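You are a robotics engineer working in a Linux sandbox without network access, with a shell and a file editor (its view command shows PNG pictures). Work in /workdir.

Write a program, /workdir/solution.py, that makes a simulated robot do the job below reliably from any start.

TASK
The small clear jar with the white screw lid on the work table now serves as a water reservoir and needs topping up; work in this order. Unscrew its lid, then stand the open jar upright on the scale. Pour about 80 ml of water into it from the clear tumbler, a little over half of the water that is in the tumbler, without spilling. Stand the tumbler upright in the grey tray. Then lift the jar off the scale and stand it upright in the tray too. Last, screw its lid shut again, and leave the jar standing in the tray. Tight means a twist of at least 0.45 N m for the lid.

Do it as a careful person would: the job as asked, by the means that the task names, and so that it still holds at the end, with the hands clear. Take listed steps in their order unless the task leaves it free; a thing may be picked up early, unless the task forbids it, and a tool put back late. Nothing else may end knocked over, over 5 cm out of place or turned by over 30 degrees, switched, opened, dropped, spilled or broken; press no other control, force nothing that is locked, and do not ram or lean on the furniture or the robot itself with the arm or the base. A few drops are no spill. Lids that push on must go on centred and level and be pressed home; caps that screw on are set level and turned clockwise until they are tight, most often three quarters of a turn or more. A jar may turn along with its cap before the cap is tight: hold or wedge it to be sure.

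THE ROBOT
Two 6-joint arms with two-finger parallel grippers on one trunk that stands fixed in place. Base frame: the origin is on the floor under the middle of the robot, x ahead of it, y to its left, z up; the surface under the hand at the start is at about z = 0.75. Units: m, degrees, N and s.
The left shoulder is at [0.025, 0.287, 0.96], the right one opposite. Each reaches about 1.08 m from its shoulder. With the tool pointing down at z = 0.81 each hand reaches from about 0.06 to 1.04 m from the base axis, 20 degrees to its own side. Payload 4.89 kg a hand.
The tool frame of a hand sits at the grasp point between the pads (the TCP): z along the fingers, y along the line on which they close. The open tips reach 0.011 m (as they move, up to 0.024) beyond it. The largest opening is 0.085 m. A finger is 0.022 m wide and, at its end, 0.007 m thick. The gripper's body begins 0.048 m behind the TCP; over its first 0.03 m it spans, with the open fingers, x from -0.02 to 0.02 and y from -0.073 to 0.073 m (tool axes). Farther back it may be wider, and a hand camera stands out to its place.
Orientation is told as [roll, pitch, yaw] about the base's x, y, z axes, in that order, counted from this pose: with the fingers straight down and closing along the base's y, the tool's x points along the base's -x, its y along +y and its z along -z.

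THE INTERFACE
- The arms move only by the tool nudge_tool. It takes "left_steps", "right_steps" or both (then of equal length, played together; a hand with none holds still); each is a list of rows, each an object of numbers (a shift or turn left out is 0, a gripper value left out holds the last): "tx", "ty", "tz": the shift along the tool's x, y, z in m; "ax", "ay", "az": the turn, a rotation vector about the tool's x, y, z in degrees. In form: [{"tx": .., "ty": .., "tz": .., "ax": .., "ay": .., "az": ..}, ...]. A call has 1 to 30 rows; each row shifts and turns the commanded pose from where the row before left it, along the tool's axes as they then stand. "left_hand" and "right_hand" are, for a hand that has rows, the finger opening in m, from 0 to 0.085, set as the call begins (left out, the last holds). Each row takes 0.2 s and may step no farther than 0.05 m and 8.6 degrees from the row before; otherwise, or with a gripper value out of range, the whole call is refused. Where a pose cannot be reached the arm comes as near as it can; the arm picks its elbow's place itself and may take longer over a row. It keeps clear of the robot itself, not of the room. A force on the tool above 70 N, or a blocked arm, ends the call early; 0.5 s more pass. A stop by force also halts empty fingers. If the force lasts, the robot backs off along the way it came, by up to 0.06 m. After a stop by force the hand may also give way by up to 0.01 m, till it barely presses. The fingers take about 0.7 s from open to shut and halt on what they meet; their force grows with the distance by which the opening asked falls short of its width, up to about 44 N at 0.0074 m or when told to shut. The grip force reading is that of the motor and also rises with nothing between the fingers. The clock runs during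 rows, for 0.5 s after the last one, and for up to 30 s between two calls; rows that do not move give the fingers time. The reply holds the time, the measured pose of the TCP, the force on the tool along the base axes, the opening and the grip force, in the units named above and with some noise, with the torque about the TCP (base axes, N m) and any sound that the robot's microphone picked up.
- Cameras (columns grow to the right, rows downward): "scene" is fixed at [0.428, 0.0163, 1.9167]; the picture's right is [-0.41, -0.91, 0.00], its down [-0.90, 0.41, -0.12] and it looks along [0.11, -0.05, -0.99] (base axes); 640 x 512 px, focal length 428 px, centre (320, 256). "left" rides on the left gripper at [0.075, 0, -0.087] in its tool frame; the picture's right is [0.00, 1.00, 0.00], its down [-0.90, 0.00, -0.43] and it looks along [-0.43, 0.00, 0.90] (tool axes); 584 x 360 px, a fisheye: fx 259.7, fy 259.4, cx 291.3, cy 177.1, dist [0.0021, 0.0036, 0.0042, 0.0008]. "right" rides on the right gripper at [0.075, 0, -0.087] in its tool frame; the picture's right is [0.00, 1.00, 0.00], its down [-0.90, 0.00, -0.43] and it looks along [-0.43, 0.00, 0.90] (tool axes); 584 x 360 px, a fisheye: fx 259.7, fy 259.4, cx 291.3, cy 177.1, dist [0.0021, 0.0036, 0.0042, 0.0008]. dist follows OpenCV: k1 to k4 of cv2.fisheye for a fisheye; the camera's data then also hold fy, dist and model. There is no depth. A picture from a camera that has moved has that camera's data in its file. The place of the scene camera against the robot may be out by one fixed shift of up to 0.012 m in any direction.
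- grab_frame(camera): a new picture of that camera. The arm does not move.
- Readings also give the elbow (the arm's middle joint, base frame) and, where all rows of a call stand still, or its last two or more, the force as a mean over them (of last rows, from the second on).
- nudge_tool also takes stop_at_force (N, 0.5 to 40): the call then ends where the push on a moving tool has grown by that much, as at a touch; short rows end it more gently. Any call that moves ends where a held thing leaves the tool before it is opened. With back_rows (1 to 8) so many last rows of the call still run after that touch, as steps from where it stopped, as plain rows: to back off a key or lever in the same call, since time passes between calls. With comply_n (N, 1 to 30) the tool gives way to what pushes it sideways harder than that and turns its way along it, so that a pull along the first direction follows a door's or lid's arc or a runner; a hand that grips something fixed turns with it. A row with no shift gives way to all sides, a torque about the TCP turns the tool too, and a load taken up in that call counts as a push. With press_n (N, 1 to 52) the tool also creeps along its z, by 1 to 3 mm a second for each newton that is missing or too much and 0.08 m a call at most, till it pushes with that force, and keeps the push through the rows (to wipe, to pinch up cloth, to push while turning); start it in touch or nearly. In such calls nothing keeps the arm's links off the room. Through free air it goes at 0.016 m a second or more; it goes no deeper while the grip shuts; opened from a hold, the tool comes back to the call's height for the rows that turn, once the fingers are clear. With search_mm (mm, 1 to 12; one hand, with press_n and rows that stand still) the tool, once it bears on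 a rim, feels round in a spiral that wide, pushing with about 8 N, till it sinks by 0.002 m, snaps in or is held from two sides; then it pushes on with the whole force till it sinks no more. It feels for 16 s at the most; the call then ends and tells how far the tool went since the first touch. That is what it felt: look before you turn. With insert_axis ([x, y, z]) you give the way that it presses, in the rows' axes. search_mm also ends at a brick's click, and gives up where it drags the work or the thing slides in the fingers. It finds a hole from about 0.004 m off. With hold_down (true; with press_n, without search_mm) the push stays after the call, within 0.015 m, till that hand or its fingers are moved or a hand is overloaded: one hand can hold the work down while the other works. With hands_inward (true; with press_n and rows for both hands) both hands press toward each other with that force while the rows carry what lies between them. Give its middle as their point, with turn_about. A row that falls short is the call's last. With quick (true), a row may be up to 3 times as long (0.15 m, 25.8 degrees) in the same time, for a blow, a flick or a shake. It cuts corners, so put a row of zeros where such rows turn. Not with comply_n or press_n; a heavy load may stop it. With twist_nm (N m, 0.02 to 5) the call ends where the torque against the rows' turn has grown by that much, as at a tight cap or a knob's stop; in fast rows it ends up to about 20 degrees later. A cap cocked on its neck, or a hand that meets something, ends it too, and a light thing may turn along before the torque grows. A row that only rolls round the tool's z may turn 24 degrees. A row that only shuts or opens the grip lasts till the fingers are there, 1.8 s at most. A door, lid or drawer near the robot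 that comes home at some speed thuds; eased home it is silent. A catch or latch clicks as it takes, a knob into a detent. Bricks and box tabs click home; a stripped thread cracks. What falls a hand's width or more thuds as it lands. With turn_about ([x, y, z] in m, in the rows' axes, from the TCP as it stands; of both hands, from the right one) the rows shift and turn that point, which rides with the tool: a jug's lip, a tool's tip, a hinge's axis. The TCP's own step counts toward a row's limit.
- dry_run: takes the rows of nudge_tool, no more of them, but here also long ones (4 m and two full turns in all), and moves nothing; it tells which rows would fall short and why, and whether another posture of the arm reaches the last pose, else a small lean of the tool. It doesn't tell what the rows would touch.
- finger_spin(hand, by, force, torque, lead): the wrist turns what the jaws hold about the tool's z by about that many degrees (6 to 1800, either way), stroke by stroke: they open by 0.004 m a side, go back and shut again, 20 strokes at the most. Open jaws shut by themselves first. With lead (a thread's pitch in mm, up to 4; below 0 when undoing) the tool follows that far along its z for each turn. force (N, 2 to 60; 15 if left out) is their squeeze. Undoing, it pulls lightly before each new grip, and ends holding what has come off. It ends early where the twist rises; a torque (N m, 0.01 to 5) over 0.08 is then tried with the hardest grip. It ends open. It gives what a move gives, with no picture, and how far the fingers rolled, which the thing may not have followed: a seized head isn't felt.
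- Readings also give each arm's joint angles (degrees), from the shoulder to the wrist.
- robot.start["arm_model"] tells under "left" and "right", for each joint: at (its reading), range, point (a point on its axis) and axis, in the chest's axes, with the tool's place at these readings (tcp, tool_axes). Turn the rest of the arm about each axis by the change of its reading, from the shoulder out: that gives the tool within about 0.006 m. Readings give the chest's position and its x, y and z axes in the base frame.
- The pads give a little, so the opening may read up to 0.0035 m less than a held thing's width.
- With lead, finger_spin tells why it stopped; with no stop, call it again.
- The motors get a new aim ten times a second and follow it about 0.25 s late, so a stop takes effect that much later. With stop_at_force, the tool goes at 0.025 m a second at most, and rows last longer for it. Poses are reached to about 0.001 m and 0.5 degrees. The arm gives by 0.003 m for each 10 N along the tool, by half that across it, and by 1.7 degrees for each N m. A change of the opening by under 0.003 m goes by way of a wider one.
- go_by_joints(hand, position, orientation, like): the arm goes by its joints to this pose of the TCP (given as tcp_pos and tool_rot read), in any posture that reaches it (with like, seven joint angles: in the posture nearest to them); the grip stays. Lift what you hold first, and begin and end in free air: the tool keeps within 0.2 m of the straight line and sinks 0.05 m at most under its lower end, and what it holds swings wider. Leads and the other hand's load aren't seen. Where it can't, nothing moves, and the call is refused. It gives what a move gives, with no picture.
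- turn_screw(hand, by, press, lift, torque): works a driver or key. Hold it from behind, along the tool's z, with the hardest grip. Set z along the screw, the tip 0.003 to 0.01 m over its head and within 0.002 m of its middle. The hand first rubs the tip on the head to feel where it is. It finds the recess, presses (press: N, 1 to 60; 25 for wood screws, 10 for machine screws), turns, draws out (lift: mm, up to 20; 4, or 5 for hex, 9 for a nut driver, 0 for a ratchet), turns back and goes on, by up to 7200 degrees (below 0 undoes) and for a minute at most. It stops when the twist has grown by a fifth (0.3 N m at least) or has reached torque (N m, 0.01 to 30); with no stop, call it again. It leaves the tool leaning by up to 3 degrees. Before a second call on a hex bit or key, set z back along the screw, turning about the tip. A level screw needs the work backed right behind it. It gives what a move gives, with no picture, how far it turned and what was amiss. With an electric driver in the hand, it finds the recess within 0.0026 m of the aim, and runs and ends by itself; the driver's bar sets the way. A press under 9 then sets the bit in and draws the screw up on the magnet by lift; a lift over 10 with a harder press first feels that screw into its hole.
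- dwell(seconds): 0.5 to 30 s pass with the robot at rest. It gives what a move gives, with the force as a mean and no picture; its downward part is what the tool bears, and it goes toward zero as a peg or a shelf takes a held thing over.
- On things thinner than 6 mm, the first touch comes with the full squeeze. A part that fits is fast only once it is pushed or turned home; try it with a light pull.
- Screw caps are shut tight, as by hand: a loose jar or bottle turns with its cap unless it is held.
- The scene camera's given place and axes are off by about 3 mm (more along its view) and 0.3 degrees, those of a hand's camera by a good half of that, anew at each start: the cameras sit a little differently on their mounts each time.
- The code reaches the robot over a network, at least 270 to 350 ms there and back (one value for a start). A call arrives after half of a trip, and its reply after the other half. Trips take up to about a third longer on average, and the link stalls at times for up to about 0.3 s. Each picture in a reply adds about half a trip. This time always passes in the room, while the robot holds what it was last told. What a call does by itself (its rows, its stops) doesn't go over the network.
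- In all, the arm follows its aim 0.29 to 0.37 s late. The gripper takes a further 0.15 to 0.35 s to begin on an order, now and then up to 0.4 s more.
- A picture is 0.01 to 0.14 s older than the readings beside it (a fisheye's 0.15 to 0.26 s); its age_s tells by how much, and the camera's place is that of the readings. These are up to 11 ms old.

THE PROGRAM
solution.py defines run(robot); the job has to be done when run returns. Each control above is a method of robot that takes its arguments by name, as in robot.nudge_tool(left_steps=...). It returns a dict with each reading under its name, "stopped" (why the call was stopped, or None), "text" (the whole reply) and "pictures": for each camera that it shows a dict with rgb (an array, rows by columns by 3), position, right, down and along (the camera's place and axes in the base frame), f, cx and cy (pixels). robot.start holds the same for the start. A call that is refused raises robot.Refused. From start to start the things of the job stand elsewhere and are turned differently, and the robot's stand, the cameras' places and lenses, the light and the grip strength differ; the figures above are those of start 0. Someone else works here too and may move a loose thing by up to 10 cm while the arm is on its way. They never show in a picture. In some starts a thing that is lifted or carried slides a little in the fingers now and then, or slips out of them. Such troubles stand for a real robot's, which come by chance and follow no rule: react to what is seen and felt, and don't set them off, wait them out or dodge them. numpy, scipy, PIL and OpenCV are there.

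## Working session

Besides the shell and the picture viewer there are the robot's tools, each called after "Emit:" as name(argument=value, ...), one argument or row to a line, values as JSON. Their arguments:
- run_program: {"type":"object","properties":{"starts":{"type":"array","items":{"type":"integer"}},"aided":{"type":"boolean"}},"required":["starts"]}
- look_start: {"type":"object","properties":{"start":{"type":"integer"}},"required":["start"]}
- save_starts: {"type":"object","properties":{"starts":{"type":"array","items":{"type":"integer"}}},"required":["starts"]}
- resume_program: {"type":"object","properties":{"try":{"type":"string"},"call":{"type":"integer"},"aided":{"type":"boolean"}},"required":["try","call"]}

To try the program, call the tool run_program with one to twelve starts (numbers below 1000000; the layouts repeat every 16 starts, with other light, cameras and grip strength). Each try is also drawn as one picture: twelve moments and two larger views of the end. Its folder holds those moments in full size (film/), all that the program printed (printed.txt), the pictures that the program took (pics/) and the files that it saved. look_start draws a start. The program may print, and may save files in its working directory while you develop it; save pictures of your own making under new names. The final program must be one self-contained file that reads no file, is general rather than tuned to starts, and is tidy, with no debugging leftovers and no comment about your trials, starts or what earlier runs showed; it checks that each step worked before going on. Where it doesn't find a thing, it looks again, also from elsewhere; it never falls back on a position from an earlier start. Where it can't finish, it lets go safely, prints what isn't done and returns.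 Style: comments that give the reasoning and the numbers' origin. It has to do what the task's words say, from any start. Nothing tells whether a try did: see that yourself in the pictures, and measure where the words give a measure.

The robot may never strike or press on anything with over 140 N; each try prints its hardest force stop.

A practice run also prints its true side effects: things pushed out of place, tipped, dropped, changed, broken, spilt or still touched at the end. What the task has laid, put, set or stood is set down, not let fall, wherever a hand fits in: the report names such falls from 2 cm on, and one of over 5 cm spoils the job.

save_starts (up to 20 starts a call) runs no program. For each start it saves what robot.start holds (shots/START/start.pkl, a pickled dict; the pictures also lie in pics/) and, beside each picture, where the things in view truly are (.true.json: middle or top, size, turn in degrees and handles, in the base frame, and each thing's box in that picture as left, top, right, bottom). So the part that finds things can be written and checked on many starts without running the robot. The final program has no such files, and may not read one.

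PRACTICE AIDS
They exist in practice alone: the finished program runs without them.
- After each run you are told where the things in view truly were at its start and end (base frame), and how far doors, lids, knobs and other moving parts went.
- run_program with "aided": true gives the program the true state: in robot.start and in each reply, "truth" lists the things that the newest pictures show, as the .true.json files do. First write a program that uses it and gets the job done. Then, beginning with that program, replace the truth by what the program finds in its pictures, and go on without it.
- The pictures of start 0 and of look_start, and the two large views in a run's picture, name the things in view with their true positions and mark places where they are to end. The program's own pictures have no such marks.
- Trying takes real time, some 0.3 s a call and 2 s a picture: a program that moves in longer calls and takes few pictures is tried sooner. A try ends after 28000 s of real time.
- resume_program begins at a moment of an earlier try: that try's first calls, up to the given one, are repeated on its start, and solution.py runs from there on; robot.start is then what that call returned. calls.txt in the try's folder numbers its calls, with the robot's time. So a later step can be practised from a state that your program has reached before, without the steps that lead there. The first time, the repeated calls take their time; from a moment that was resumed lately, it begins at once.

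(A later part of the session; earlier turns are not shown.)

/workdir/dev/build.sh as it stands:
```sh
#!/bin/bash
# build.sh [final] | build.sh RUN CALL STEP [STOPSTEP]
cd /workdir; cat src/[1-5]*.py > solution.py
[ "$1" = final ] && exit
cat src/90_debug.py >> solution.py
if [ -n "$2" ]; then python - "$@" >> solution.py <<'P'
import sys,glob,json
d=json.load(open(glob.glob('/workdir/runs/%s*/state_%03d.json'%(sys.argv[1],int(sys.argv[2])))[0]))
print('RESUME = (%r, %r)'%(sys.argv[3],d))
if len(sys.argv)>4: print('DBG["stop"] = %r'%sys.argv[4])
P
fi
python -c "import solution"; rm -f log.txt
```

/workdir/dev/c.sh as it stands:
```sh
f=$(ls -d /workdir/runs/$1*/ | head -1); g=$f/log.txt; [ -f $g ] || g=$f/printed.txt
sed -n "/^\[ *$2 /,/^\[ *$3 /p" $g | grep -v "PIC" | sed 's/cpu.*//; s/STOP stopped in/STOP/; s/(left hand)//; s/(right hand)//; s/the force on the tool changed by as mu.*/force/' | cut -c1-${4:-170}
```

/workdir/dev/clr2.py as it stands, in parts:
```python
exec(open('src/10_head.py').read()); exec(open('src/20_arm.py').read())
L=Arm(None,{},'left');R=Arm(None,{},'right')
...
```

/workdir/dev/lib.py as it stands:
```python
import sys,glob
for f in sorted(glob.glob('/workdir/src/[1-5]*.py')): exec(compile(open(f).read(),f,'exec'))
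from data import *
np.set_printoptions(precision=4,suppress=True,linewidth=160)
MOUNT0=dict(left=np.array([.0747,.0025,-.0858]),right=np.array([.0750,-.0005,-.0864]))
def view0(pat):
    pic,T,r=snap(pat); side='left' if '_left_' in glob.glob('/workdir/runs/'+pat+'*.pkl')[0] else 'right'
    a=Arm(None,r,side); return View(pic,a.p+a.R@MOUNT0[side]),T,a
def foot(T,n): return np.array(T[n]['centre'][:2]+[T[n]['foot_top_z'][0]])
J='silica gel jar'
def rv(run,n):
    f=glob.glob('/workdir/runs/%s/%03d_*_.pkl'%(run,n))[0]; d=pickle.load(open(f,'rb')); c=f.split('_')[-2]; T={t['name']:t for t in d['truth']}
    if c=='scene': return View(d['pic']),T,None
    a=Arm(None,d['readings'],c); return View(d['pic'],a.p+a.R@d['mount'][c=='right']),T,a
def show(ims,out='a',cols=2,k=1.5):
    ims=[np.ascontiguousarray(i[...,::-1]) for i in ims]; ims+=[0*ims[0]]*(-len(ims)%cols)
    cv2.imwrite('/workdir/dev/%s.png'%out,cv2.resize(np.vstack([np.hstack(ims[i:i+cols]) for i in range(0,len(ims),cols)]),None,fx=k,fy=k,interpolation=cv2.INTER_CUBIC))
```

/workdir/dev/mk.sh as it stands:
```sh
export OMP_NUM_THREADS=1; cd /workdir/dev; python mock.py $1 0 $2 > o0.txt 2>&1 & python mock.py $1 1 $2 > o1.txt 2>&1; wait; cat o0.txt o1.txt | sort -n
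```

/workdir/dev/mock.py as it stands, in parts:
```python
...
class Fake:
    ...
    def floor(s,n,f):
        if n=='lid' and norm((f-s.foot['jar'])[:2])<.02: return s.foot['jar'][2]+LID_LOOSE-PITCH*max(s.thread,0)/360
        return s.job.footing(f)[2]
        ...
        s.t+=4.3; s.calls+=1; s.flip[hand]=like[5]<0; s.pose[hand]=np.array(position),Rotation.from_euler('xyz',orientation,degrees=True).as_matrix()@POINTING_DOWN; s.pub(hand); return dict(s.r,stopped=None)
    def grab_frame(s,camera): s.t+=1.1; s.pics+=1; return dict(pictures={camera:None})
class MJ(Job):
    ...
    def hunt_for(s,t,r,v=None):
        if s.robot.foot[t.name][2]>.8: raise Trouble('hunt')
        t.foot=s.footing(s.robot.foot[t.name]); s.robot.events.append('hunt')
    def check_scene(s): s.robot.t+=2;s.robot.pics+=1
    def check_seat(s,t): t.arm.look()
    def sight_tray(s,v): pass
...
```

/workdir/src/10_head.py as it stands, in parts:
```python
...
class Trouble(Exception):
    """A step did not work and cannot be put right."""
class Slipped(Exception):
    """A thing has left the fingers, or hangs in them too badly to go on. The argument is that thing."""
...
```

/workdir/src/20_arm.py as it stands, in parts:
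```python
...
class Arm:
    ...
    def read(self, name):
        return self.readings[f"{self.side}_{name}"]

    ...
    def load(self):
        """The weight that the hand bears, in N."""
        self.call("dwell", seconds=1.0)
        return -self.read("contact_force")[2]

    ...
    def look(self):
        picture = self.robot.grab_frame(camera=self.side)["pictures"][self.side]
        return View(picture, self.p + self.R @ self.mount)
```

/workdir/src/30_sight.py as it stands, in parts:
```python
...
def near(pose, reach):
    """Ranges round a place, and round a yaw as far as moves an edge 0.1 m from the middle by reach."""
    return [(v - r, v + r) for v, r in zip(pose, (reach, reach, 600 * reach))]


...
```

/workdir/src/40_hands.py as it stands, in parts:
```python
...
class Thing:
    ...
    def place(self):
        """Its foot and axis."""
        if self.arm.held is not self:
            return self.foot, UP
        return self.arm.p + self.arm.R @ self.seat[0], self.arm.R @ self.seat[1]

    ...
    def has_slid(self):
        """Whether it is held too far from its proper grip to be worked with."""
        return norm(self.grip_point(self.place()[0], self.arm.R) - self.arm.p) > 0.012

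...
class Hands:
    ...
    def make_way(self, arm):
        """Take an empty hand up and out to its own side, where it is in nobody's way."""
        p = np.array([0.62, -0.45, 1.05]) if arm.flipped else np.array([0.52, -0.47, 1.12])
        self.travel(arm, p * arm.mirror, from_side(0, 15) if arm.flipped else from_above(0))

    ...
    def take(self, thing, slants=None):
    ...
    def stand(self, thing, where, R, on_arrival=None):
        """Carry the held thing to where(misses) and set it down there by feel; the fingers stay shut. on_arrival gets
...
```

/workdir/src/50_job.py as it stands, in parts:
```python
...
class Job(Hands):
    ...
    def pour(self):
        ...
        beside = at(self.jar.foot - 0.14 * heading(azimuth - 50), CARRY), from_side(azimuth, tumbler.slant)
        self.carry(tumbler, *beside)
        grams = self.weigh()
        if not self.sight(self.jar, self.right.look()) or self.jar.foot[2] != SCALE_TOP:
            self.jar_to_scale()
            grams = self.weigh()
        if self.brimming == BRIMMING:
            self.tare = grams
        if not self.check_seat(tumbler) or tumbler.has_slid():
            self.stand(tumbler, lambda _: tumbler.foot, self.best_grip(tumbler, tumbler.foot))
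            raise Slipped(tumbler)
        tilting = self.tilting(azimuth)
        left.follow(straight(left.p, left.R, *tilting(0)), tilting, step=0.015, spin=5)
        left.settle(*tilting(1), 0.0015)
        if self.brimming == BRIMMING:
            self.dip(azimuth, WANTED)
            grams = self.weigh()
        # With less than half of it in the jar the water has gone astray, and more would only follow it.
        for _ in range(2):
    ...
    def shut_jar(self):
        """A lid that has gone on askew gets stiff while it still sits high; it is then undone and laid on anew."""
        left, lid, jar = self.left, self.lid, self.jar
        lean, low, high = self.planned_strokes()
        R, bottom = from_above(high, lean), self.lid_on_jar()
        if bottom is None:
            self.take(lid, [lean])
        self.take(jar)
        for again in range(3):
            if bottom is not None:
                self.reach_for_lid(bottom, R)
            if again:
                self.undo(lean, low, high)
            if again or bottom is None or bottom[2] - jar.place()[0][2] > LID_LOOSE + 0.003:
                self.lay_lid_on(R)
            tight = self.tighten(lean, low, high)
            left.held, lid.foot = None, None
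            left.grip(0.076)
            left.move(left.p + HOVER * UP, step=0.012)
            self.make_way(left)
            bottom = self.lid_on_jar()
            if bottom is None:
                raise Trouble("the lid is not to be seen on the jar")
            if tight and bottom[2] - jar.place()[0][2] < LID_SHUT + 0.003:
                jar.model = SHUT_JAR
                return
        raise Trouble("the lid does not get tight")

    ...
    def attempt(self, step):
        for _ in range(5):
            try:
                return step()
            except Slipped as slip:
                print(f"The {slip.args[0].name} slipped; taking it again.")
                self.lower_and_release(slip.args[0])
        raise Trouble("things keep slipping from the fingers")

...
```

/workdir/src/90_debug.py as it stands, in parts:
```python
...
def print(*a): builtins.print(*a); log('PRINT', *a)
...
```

View /workdir/runs/020_start4/film.png

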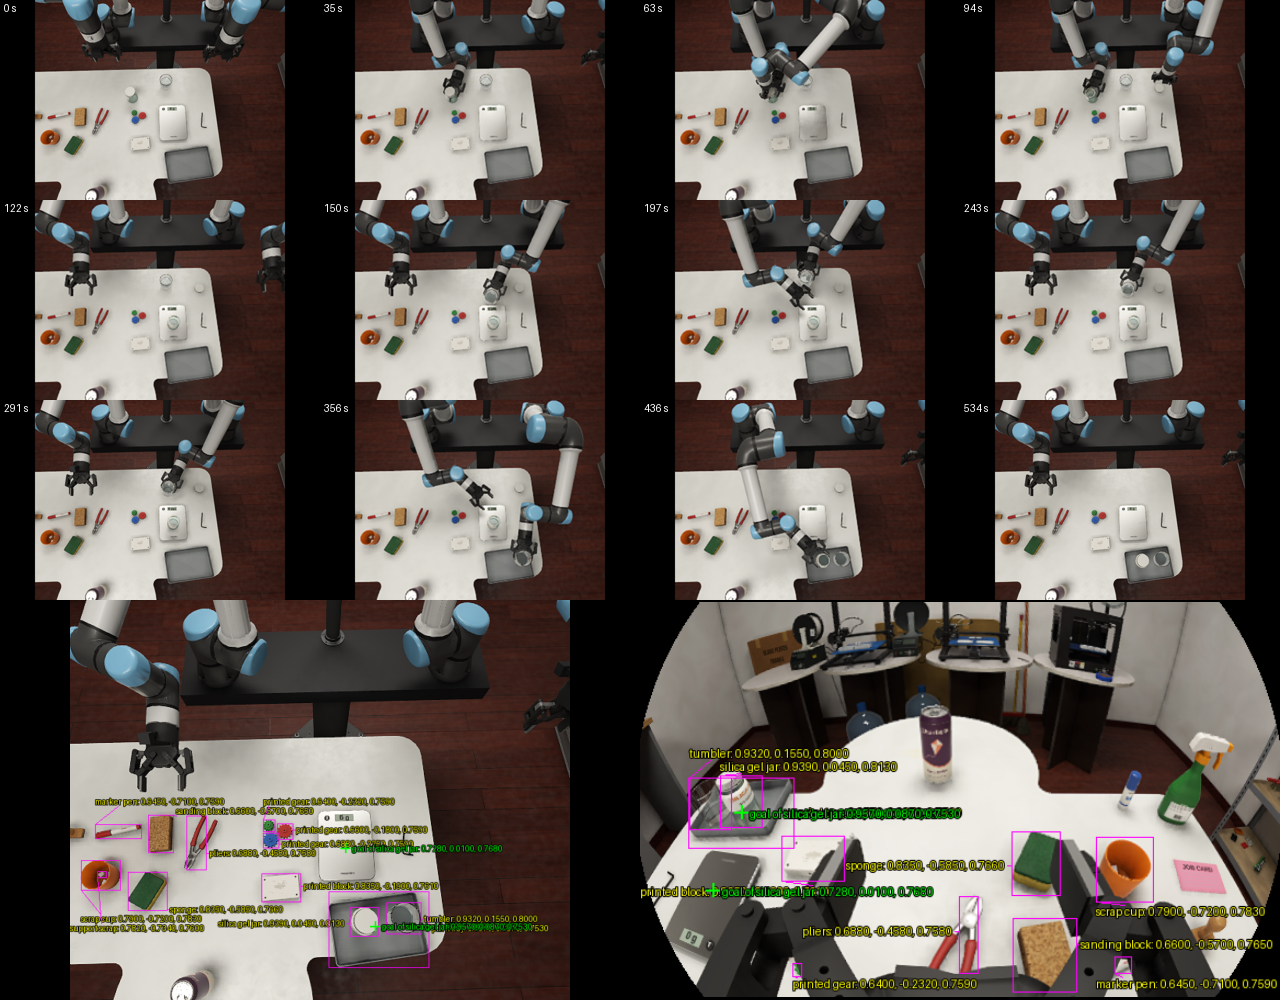

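```bash
cd /workdir && bash dev/c.sh 020_start4 135 210 200
```

```text
[135 359.0]   L 10 {'stop_at_force': 5} p [0.9276, 0.1557, 0.8109] w 0.0763 F [-0.2, 0.5, -2.8] Tz -0.04  
[136 361.3]   L 22 {'stop_at_force': 3.0} p [0.9281, 0.1558, 0.8077] w 0.0763 F [-0.6, 0.8, -3.3] Tz 0.02 STOP row 7 : force
[137 362.8]   L 1 {'left_hand': 0.085} p [0.9282, 0.1558, 0.8079] w 0.0853 F [0.3, -0.1, 0.9] Tz -0.03  
[138 365.2]   L 7  p [0.8585, 0.1667, 0.8228] w 0.0853 F [0.3, 0.4, 0.8] Tz 0.01  
[139 365.2] sight ('tumbler', True, [0.9334, 0.1536, 0.754], [(0.3, [0.9334, 0.1536]), (0.3, [0.9335, 0.1535])]) 
[139 365.2] sight_tray [0.9649, 0.0847, 5.8125] 
[139 365.2] ===== jar_to_tray
[140 370.8]   L 15  p [0.6205, 0.4513, 1.0499] w 0.0853 F [0.0, 0.1, 0.4] Tz -0.04  
[141 374.9]   L 0  p [0.5203, 0.47, 1.1202] w 0.0853 F [0.0, 0.0, 0.4] Tz 0.0  
[142 374.9] check_scene ([[0.9649, 0.0847, 5.8125], [0.708, 0.0105, 0.15]], [(0.3, [0.9429, 0.1571]), (0.3, [0.9429, 0.1572]), (0.39, [0.4913, 0.1983]), (0.39, [0.4912, 0.1983])]) 
[142 374.9] choose_grip ('jar', 1, -156) 
[143 380.2]   R 10  p [0.6556, -0.0225, 0.9472] w 0.0855 F [-0.1, -0.4, -0.2] Tz 0.04  
[144 380.2] sight ('jar', True, [0.7257, 0.0087, 0.768], [(0.46, [0.7257, 0.0087]), (0.46, [0.7256, 0.0087])]) 
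[145 383.4]   R 5  p [0.6573, -0.0211, 0.8599] w 0.0855 F [0.2, 0.2, -0.5] Tz 0.02  
[146 383.4] sight ('jar', True, [0.7254, 0.0087, 0.768], [(0.47, [0.7254, 0.0087]), (0.47, [0.7254, 0.0087])]) 
[147 387.2]   R 8  p [0.7196, 0.0062, 0.8465] w 0.0855 F [0.7, -0.4, -0.1] Tz -0.01  
[148 387.2] sight ('jar', True, [0.7258, 0.0096, 0.768], [(0.44, [0.7258, 0.0096]), (0.44, [0.7258, 0.0096])]) 
[149 390.7]   R 1 {'right_hand': 0.0} p [0.7196, 0.0063, 0.8468] w 0.0712 F [-0.2, 1.0, 0.4] Tz 0.03  
[150 396.4]   R 4  p [0.7205, 0.0065, 0.872] w 0.0626 F [0.0, -1.7, 9.8] Tz 0.01  
[151 398.3] dwell {'left_contact_force': [-0.4, 0.3, -0.3], 'left_mean force': [-0.03, -0.19, -0.01], 'right_contact_force': [-0.3, -1.9, 10.2], 'right_mean force': [-0.05, -1.31, 10.11]}
[152 398.3] search_held (0.28, 'foot', [0.7411, 0.0161, 0.7626], 'shift', [0.0135, 0.006, -0.0307], 'lean', [-4.5, -1.9]) 
[152 398.3] PRINT The jar slipped; taking it again.
[153 401.0]   R 8 {'stop_at_force': 3.0} p [0.7203, 0.0067, 0.8725] w 0.0625 F [0.6, 1.0, 2.8] Tz 0.0 STOP row 3 : force
[154 402.9]   R 1 {'right_hand': 0.085} p [0.7201, 0.0062, 0.8726] w 0.0851 F [-0.3, -1.0, 0.6] Tz -0.01  
[155 405.3]   R 7  p [0.6565, -0.0224, 0.8876] w 0.0851 F [-0.4, -0.3, 0.6] Tz 0.01  
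[156 405.3] check_scene ([[0.9649, 0.0847, 5.8125], [0.708, 0.0105, 0.15]], [(0.3, [0.9429, 0.1571]), (0.3, [0.9429, 0.1572]), (0.39, [0.4911, 0.1982]), (0.39, [0.4912, 0.198])]) 
[156 405.3] choose_grip ('jar', 1, -156) 
[157 409.6]   R 4  p [0.6713, -0.0151, 0.9463] w 0.0851 F [-0.7, 0.1, 0.2] Tz -0.05  
[158 409.6] sight ('jar', True, [0.7273, 0.0091, 0.768], [(0.43, [0.7273, 0.009]), (0.43, [0.7273, 0.0091])]) 
[159 412.8]   R 5  p [0.6573, -0.0219, 0.8609] w 0.0851 F [-0.1, 0.3, 0.0] Tz -0.03  
[160 412.8] sight ('jar', True, [0.727, 0.0089, 0.768], [(0.46, [0.727, 0.0089]), (0.46, [0.727, 0.009])]) 
[161 416.6]   R 8  p [0.7212, 0.0068, 0.8454] w 0.0851 F [-0.3, -0.6, 0.2] Tz 0.02  
[162 416.6] sight ('jar', True, [0.7272, 0.009, 0.768], [(0.4, [0.7272, 0.009]), (0.4, [0.7273, 0.0089])]) 
[163 420.2]   R 1 {'right_hand': 0.0} p [0.7211, 0.0068, 0.8457] w 0.0697 F [0.0, -1.0, -0.1] Tz 0.05  
[164 424.6]   R 4  p [0.7211, 0.0066, 0.8658] w 0.0697 F [-0.5, 0.0, -2.7] Tz -0.01  
[165 426.4] dwell {'left_contact_force': [0.1, 0.4, -0.1], 'left_mean force': [0.08, -0.16, 0.03], 'right_contact_force': [0.7, 0.5, -2.8], 'right_mean force': [0.04, -0.07, -2.52]}
[166 436.1]   R 14 {'stop_at_force': 2} p [0.9334, 0.0415, 0.8656] w 0.0697 F [-1.2, 0.0, -3.5] Tz 0.01  
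[167 438.0] dwell {'left_contact_force': [-1.0, -0.1, 0.4], 'left_mean force': [-0.11, 0.03, 0.2], 'right_contact_force': [0.4, -0.6, -2.5], 'right_mean force': [-0.1, -0.22, -2.74]}
[168 441.0]   R 10 {'stop_at_force': 5} p [0.9336, 0.0413, 0.8367] w 0.0697 F [0.5, -0.1, -1.8] Tz 0.02  
[169 443.4]   R 22 {'stop_at_force': 3.0} p [0.9337, 0.0412, 0.8317] w 0.0697 F [-0.6, 0.7, 0.0] Tz 0.0 STOP row 8 : force
[170 445.0]   R 1 {'right_hand': 0.085} p [0.9337, 0.0412, 0.8317] w 0.0846 F [-0.3, -1.3, -0.4] Tz -0.02  
[171 445.0] sight ('jar', True, [0.9391, 0.0454, 0.754], [(0.41, [0.9391, 0.0454]), (0.41, [0.939, 0.0453])]) 
[171 445.0] ===== shut_jar
[171 445.0] planned_strokes (25, -80, 20) 
[172 445.0] lid_on_jar (None, 'jar', [0.9391, 0.0454, 0.754]) 
[172 445.0] choose_grip ('lid', 25, 55) 
[173 451.7]   L 13  p [0.479, 0.1999, 0.8744] w 0.0853 F [-0.6, 0.1, 0.4] Tz 0.01  
[174 451.7] sight ('lid', True, [0.4802, 0.1989, 0.75], [(0.46, [0.4802, 0.1989]), (0.46, [0.4802, 0.1989])]) 
[175 454.5]   L 4  p [0.4805, 0.2001, 0.8044] w 0.0853 F [0.1, -0.1, 0.0] Tz 0.03  
[176 454.5] sight ('lid', True, [0.4807, 0.1985, 0.75], [(0.23, [0.4807, 0.1985]), (0.23, [0.4807, 0.1985])]) 
[177 458.5]   L 9 {'stop_at_force': 5} p [0.481, 0.1975, 0.7752] w 0.0853 F [0.5, -0.3, -0.2] Tz -0.01  
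[178 458.5] sight ('lid', True, [0.4803, 0.1983, 0.75], [(0.21, [0.4803, 0.1983]), (0.21, [0.4803, 0.1983])]) 
[179 462.0]   L 1 {'left_hand': 0.0} p [0.481, 0.1974, 0.7752] w 0.0612 F [0.4, -0.3, -0.1] Tz 0.04  
[180 462.0] sight ('jar', True, [0.9392, 0.0452, 0.754], [(0.41, [0.9392, 0.0452]), (0.41, [0.9392, 0.0453])]) 
[181 465.6]   R 1 {'right_hand': 0.0} p [0.9338, 0.041, 0.8317] w 0.0699 F [-0.2, 0.3, -0.6] Tz 0.0  
[182 470.3]   L 18  p [0.9372, 0.0436, 0.9187] w 0.0612 F [0.0, -0.2, -0.1] Tz -0.03  
[183 470.3] search_held (0.45, 'foot', [0.9396, 0.0444, 0.8931], 'shift', [0.0019, 0.0007, -0.0004], 'lean', [-0.1, 0.0]) 
[184 470.3] search_held (0.38, 'foot', [0.9376, 0.0448, 0.7542], 'shift', [-0.001, -0.001, 0.0002], 'lean', [0.4, 0.3]) 
[185 474.4]   L 4  p [0.9361, 0.0457, 0.9024] w 0.0612 F [-1.0, -0.3, 0.2] Tz 0.03  
[186 475.8]   L 2  p [0.9359, 0.0446, 0.9015] w 0.0612 F [-0.7, 0.2, -0.4] Tz 0.0  
[187 477.1]   L 2  p [0.9359, 0.0447, 0.9013] w 0.0612 F [-0.4, 0.6, 0.9] Tz -0.03  
[188 480.9]   L 19 {'stop_at_force': 4} p [0.9356, 0.0446, 0.8886] w 0.0612 F [0.2, 0.5, 0.2] Tz 0.02 STOP row 15 : force
[188 480.9] lay_lid_on [-0.0006, 0.0, 0.1088] 
[189 485.7]   L 19 {'twist_nm': 0.25} p [0.9384, 0.0485, 0.8874] w 0.0612 F [-1.2, 1.8, 1.5] Tz 0.04  
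[190 487.2]   L 1 {'left_hand': 0.073} p [0.9384, 0.0485, 0.8868] w 0.0736 F [-0.2, 0.2, 0.0] Tz -0.01  
[191 491.0]   L 14  p [0.9388, 0.0486, 0.8874] w 0.0736 F [-0.2, -0.5, 0.2] Tz 0.02  
[192 492.3]   L 2  p [0.9387, 0.0461, 0.8864] w 0.0736 F [-0.2, -0.6, 0.3] Tz -0.03  
[193 494.7]   L 1 {'left_hand': 0.0} p [0.9387, 0.0458, 0.8868] w 0.0608 F [0.7, -0.2, 0.1] Tz -0.02  
[194 499.4]   L 19 {'twist_nm': 0.25} p [0.9388, 0.0458, 0.8858] w 0.0608 F [-1.6, 0.2, 3.9] Tz 0.05  
[195 501.4]   L 1 {'left_hand': 0.073} p [0.9388, 0.0458, 0.8858] w 0.0734 F [-0.5, 0.3, -0.4] Tz 0.0  
[196 505.2]   L 14  p [0.9393, 0.0458, 0.8854] w 0.0734 F [-0.1, 0.1, 0.1] Tz -0.04  
[197 507.5]   L 1 {'left_hand': 0.0} p [0.9393, 0.0458, 0.8856] w 0.0599 F [0.2, 0.1, 2.4] Tz 0.01  
[198 510.7]   L 19 {'twist_nm': 0.25} p [0.9387, 0.0447, 0.885] w 0.0599 F [2.1, 1.4, 0.7] Tz -0.44 STOP row 12 : the torque grew by the amount asked; th 
[199 512.7]   L 5  p [0.9398, 0.0447, 0.8851] w 0.0599 F [-1.4, -0.8, -0.8] Tz 0.56  
[200 514.5]   L 4  p [0.9396, 0.0448, 0.885] w 0.0599 F [0.3, -1.1, 0.2] Tz 0.7  
[200 514.5] tighten True 
[201 516.2]   L 1 {'left_hand': 0.076} p [0.9397, 0.0447, 0.8851] w 0.0759 F [-0.2, 0.2, 0.1] Tz -0.04  
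[202 518.2]   L 5  p [0.9387, 0.0447, 0.9143] w 0.0759 F [0.1, 0.3, 0.2] Tz -0.04  
[203 523.4]   L 20  p [0.5211, 0.4695, 1.12] w 0.0759 F [0.8, -0.3, 0.5] Tz 0.01  
[204 523.4] lid_on_jar ([0.9384, 0.0441, 0.8609], 'jar', [0.9388, 0.0453, 0.7544]) 
[204 523.4] ===== leave_jar
[205 526.1]   R 1 {'right_hand': 0.085} p [0.9341, 0.0408, 0.8319] w 0.085 F [-0.3, 0.2, 0.0] Tz 0.04  
[206 528.4]   R 7  p [0.8838, -0.0075, 0.8468] w 0.085 F [0.2, -0.3, -0.1] Tz -0.04  
[207 528.4] sight ('jar', True, [0.9394, 0.0444, 0.754], [(0.45, [0.9395, 0.0445]), (0.45, [0.9394, 0.0444])]) 
[208 534.2]   R 17  p [0.6209, -0.4511, 1.0497] w 0.085 F [-0.3, 0.9, 0.0] Tz -0.01  
[208 534.2] PRINT Done.
[208 534.2] end
```

```bash
cd /workdir && for r in runs/019_*; do echo $r; f=$r/printed.txt; grep -h "sight_tray\|hunt ('tray" $f | sed 's/cpu.*//'; python - $r <<'P'
import sys,glob,pickle
for f in sorted(glob.glob(sys.argv[1]+'/*scene_.pkl'))[:1]:
    d=pickle.load(open(f,'rb'))
    for t in d['truth']:
        if t['name']=='print tray': print('   true',t['top'],t['yaw'])
P
done 2>&1 | cut -c1-150
```

```text
runs/019_start1
[  0   0.0] hunt ('tray', [0.9471, 0.2343, -0.45], []) 
[ 82 215.1] sight_tray [0.9471, 0.2343, -0.45] 
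[ 88 227.1] sight_tray [0.9356, 0.2289, 0.9563] 
   true [0.935, 0.23, 0.753] -90.0
runs/019_start10
[  0   0.0] hunt ('tray', [0.984, 0.1318, -0.45], []) 
[ 71 187.8] sight_tray [0.984, 0.1318, -0.45] 
[ 77 200.1] sight_tray [0.9855, 0.1286, 0.7313] 
   true [0.985, 0.13, 0.753] -90.0
runs/019_start11
[  0   0.0] hunt ('tray', [0.9388, 0.1954, -0.6], []) 
   true [0.94, 0.192, 0.753] -91.0
runs/019_start12
[  0   0.0] hunt ('tray', [0.931, 0.1826, 0.15], []) 
[ 85 223.0] sight_tray [0.931, 0.1826, 0.15] 
[ 90 233.6] sight_tray [0.9383, 0.1801, 1.7813] 
   true [0.935, 0.18, 0.753] -90.0
runs/019_start15
[  0   0.0] hunt ('tray', [0.9828, 0.1824, 0.9], []) 
[ 72 207.6] sight_tray [0.9828, 0.1824, 0.9] 
[ 77 218.7] sight_tray [0.987, 0.1818, 0.1688] 
   true [0.985, 0.18, 0.753] -90.0
runs/019_start2
[  0   0.0] hunt ('tray', [0.9288, 0.1349, 0.075], []) 
[ 82 224.5] sight_tray [0.9288, 0.1349, 0.075] 
[ 87 235.7] sight_tray [0.9372, 0.1312, 0.2438] 
   true [0.935, 0.13, 0.753] -90.0
runs/019_start3
[  0   0.0] hunt ('tray', [0.9298, 0.2254, -4.65], []) 
[136 316.5] sight_tray [0.9298, 0.2254, -4.65] 
[142 328.3] sight_tray [0.9421, 0.2207, 1.1438] 
   true [0.933, 0.224, 0.753] -95.0
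runs/019_start4
[  0   0.0] hunt ('tray', [0.9519, 0.0873, 6.6], []) 
[ 94 240.4] sight_tray [0.9519, 0.0873, 6.6] 
[100 252.7] sight_tray [0.9607, 0.0843, 5.7] 
   true [0.957, 0.087, 0.753] -84.0
runs/019_start5
[  0   0.0] hunt ('tray', [0.9315, 0.1808, 0.375], []) 
[ 62 173.1] sight_tray [0.9379, 0.1799, -0.2437] 
[ 68 185.1] sight_tray [0.9353, 0.1813, 0.825] 
   true [0.935, 0.18, 0.753] -90.0
runs/019_start6
[  0   0.0] hunt ('tray', [0.9315, 0.1841, 0.45], []) 
[ 69 192.1] sight_tray [0.9315, 0.1841, 0.45] 
[ 74 203.1] sight_tray [0.9357, 0.1818, 0.9] 
   true [0.935, 0.18, 0.753] -90.0
runs/019_start7
[  0   0.0] hunt ('tray', [0.929, 0.2301, 0.15], []) 
[ 84 222.9] sight_tray [0.929, 0.2301, 0.15] 
[ 89 233.8] sight_tray [0.9358, 0.2284, -0.2437] 
   true [0.935, 0.23, 0.753] -90.0
runs/019_start9
[  0   0.0] hunt ('tray', [0.915, 0.1361, 1.275], []) 
[ 83 211.2] sight_tray [0.915, 0.1361, 1.275] 
[ 89 222.9] sight_tray [0.9051, 0.1286, 1.275] 
   true [0.904, 0.127, 0.753] -89.0
```

```bash
cd /workdir && python - <<'P'
import re
def sub(f,a,b):
    s=open(f).read(); assert s.count(a)==1,(f,a,s.count(a)); open(f,'w').write(s.replace(a,b))
sub('src/20_arm.py','return -self.read("contact_force")[2]','return -self.read("mean force")[2]')
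sub('src/50_job.py','''        if not self.check_seat(tumbler) or tumbler.has_slid():
            self.stand(''','''        if not self.check_seat(tumbler) or tumbler.has_slid():
            self.make_way(self.right)
            self.stand(''')
sub('src/50_job.py','''        for _ in range(5):
            try:
                return step()''','''        for _ in range(10):
            try:
                return step()''')
sub('src/50_job.py','''        if bottom is None:
            self.take(lid, [lean])
''','''        if bottom is None:
            if lid.place()[0] is None:
                self.hunt_for(lid, near(jar.foot[:2], 0.3))
            self.take(lid, [lean])
''')
sub('src/50_job.py','''                raise Trouble("the lid is not to be seen on the jar")
''','''                raise Slipped(lid)
''')
s=open('dev/mock.py').read()
s=s.replace("    def grab_frame(s,camera)","""    def dwell(s,seconds):
        s.t+=1.9; s.calls+=1
        for k in ('left','right'):
            n=s.held[k]; s.r[k+'_mean force']=[0,0,-2.0 if n and s.foot[n][2]>s.floor(n,s.foot[n])+.001 else 0]
        return dict(s.r,stopped=None)
    def grab_frame(s,camera)""")
s=s.replace("def check_seat(s,t): t.arm.look()","def check_seat(s,t): t.arm.look(); return True")
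open('dev/mock.py','w').write(s)
P
bash dev/mk.sh plain 1 2>&1 | cut -c1-260
```

```text
 0 100 348s [8, 102, 33, 65, 26, 44, 61, 10] cpu 18 93 33 high 0.04 ['j1', (0, -115, 60), 't16', 'j1', (15, -100, 35), 'l15'] {} [] ['Done.']
 1 101 356s [8, 110, 34, 61, 26, 44, 62, 11] cpu 20 99 36 high 0.04 ['j50', 'j1', (0, -115, 60), 't16', 'j1', (0, -115, 60), 'l0'] {} [] ['Done.']
 2 102 357s [8, 116, 32, 59, 26, 44, 61, 10] cpu 20 99 36 high 0.04 ['j50', 'j1', (0, -115, 60), 't16', 'j1', (15, -105, 35), 'l15'] {} [] ['Done.']
 3 103 359s [8, 115, 33, 59, 27, 45, 62, 11] cpu 21 100 36 high 0.04 ['j50', 'j1', (0, -115, 60), 't16', 'j1', (0, -115, 60), 'l0'] {} [] ['Done.']
 4 104 332s [8, 76, 36, 61, 26, 45, 70, 10] cpu 15 91 32 high 0.04 ['j1', (0, -115, 60), 't16', 'j1', (25, -85, 20), 'l25'] {} [] ['Done.']
 5 105 324s [8, 76, 39, 58, 26, 44, 63, 10] cpu 19 88 32 high 0.04 ['j1', (0, -115, 60), 't16', 'j1', (0, -115, 60), 'l0'] {} [] ['Done.']
 6 106 344s [8, 98, 33, 62, 26, 44, 63, 10] cpu 20 94 33 high 0.04 ['j1', (0, -115, 60), 't16', 'j1', (0, -115, 60), 'l0'] {} [] ['Done.']
 7 107 364s [8, 77, 40, 96, 26, 44, 62, 11] cpu 21 100 36 high 0.04 ['j1', (0, -115, 60), 't45', 't16', 'j1', (0, -115, 60), 'l0'] {} [] ['Done.']
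 8 108 322s [8, 76, 36, 57, 27, 44, 63, 11] cpu 17 88 32 high 0.04 ['j1', (0, -115, 60), 't16', 'j1', (0, -115, 60), 'l0'] {} [] ['Done.']
 9 109 360s [8, 76, 32, 100, 27, 44, 63, 10] cpu 21 100 36 high 0.04 ['j1', (0, -115, 60), 't45', 't16', 'j1', (0, -115, 60), 'l0'] {} [] ['Done.']
10 110 329s [8, 75, 31, 65, 26, 44, 69, 10] cpu 15 91 32 high 0.04 ['j1', (0, -115, 60), 't16', 'j1', (25, -80, 20), 'l25'] {} [] ['Done.']
11 111 354s [8, 116, 33, 53, 27, 44, 62, 11] cpu 22 100 36 high 0.04 ['j50', 'j1', (0, -115, 60), 't16', 'j1', (0, -115, 60), 'l0'] {} [] ['Done.']
12 112 368s [8, 117, 33, 66, 26, 44, 63, 10] cpu 22 100 36 high 0.04 ['j50', 'j1', (0, -115, 60), 't16', 'j1', (0, -115, 60), 'l0'] {} [] ['Done.']
13 113 370s [8, 87, 38, 58, 27, 45, 97, 9] cpu 15 111 32 high 0.04 ['j7', (0, -85, 60), 't16', 'j1', (35, -65, -25), 'l35'] {'arms': (5, 'open_jar')} [] ['Done.']
14 114 323s [8, 76, 37, 58, 26, 44, 63, 11] cpu 19 88 32 high 0.04 ['j1', (0, -115, 60), 't16', 'j1', (0, -115, 60), 'l0'] {} [] ['Done.']
15 115 355s [8, 90, 42, 62, 26, 44, 73, 10] cpu 15 95 32 high 0.04 ['j7', (0, -85, 60), 't16', 'j1', (15, -75, 35), 'l15'] {'arms': (5, 'open_jar')} [] ['Done.']
```

```bash
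cd /workdir && bash dev/build.sh
```

```text
(no output)
```

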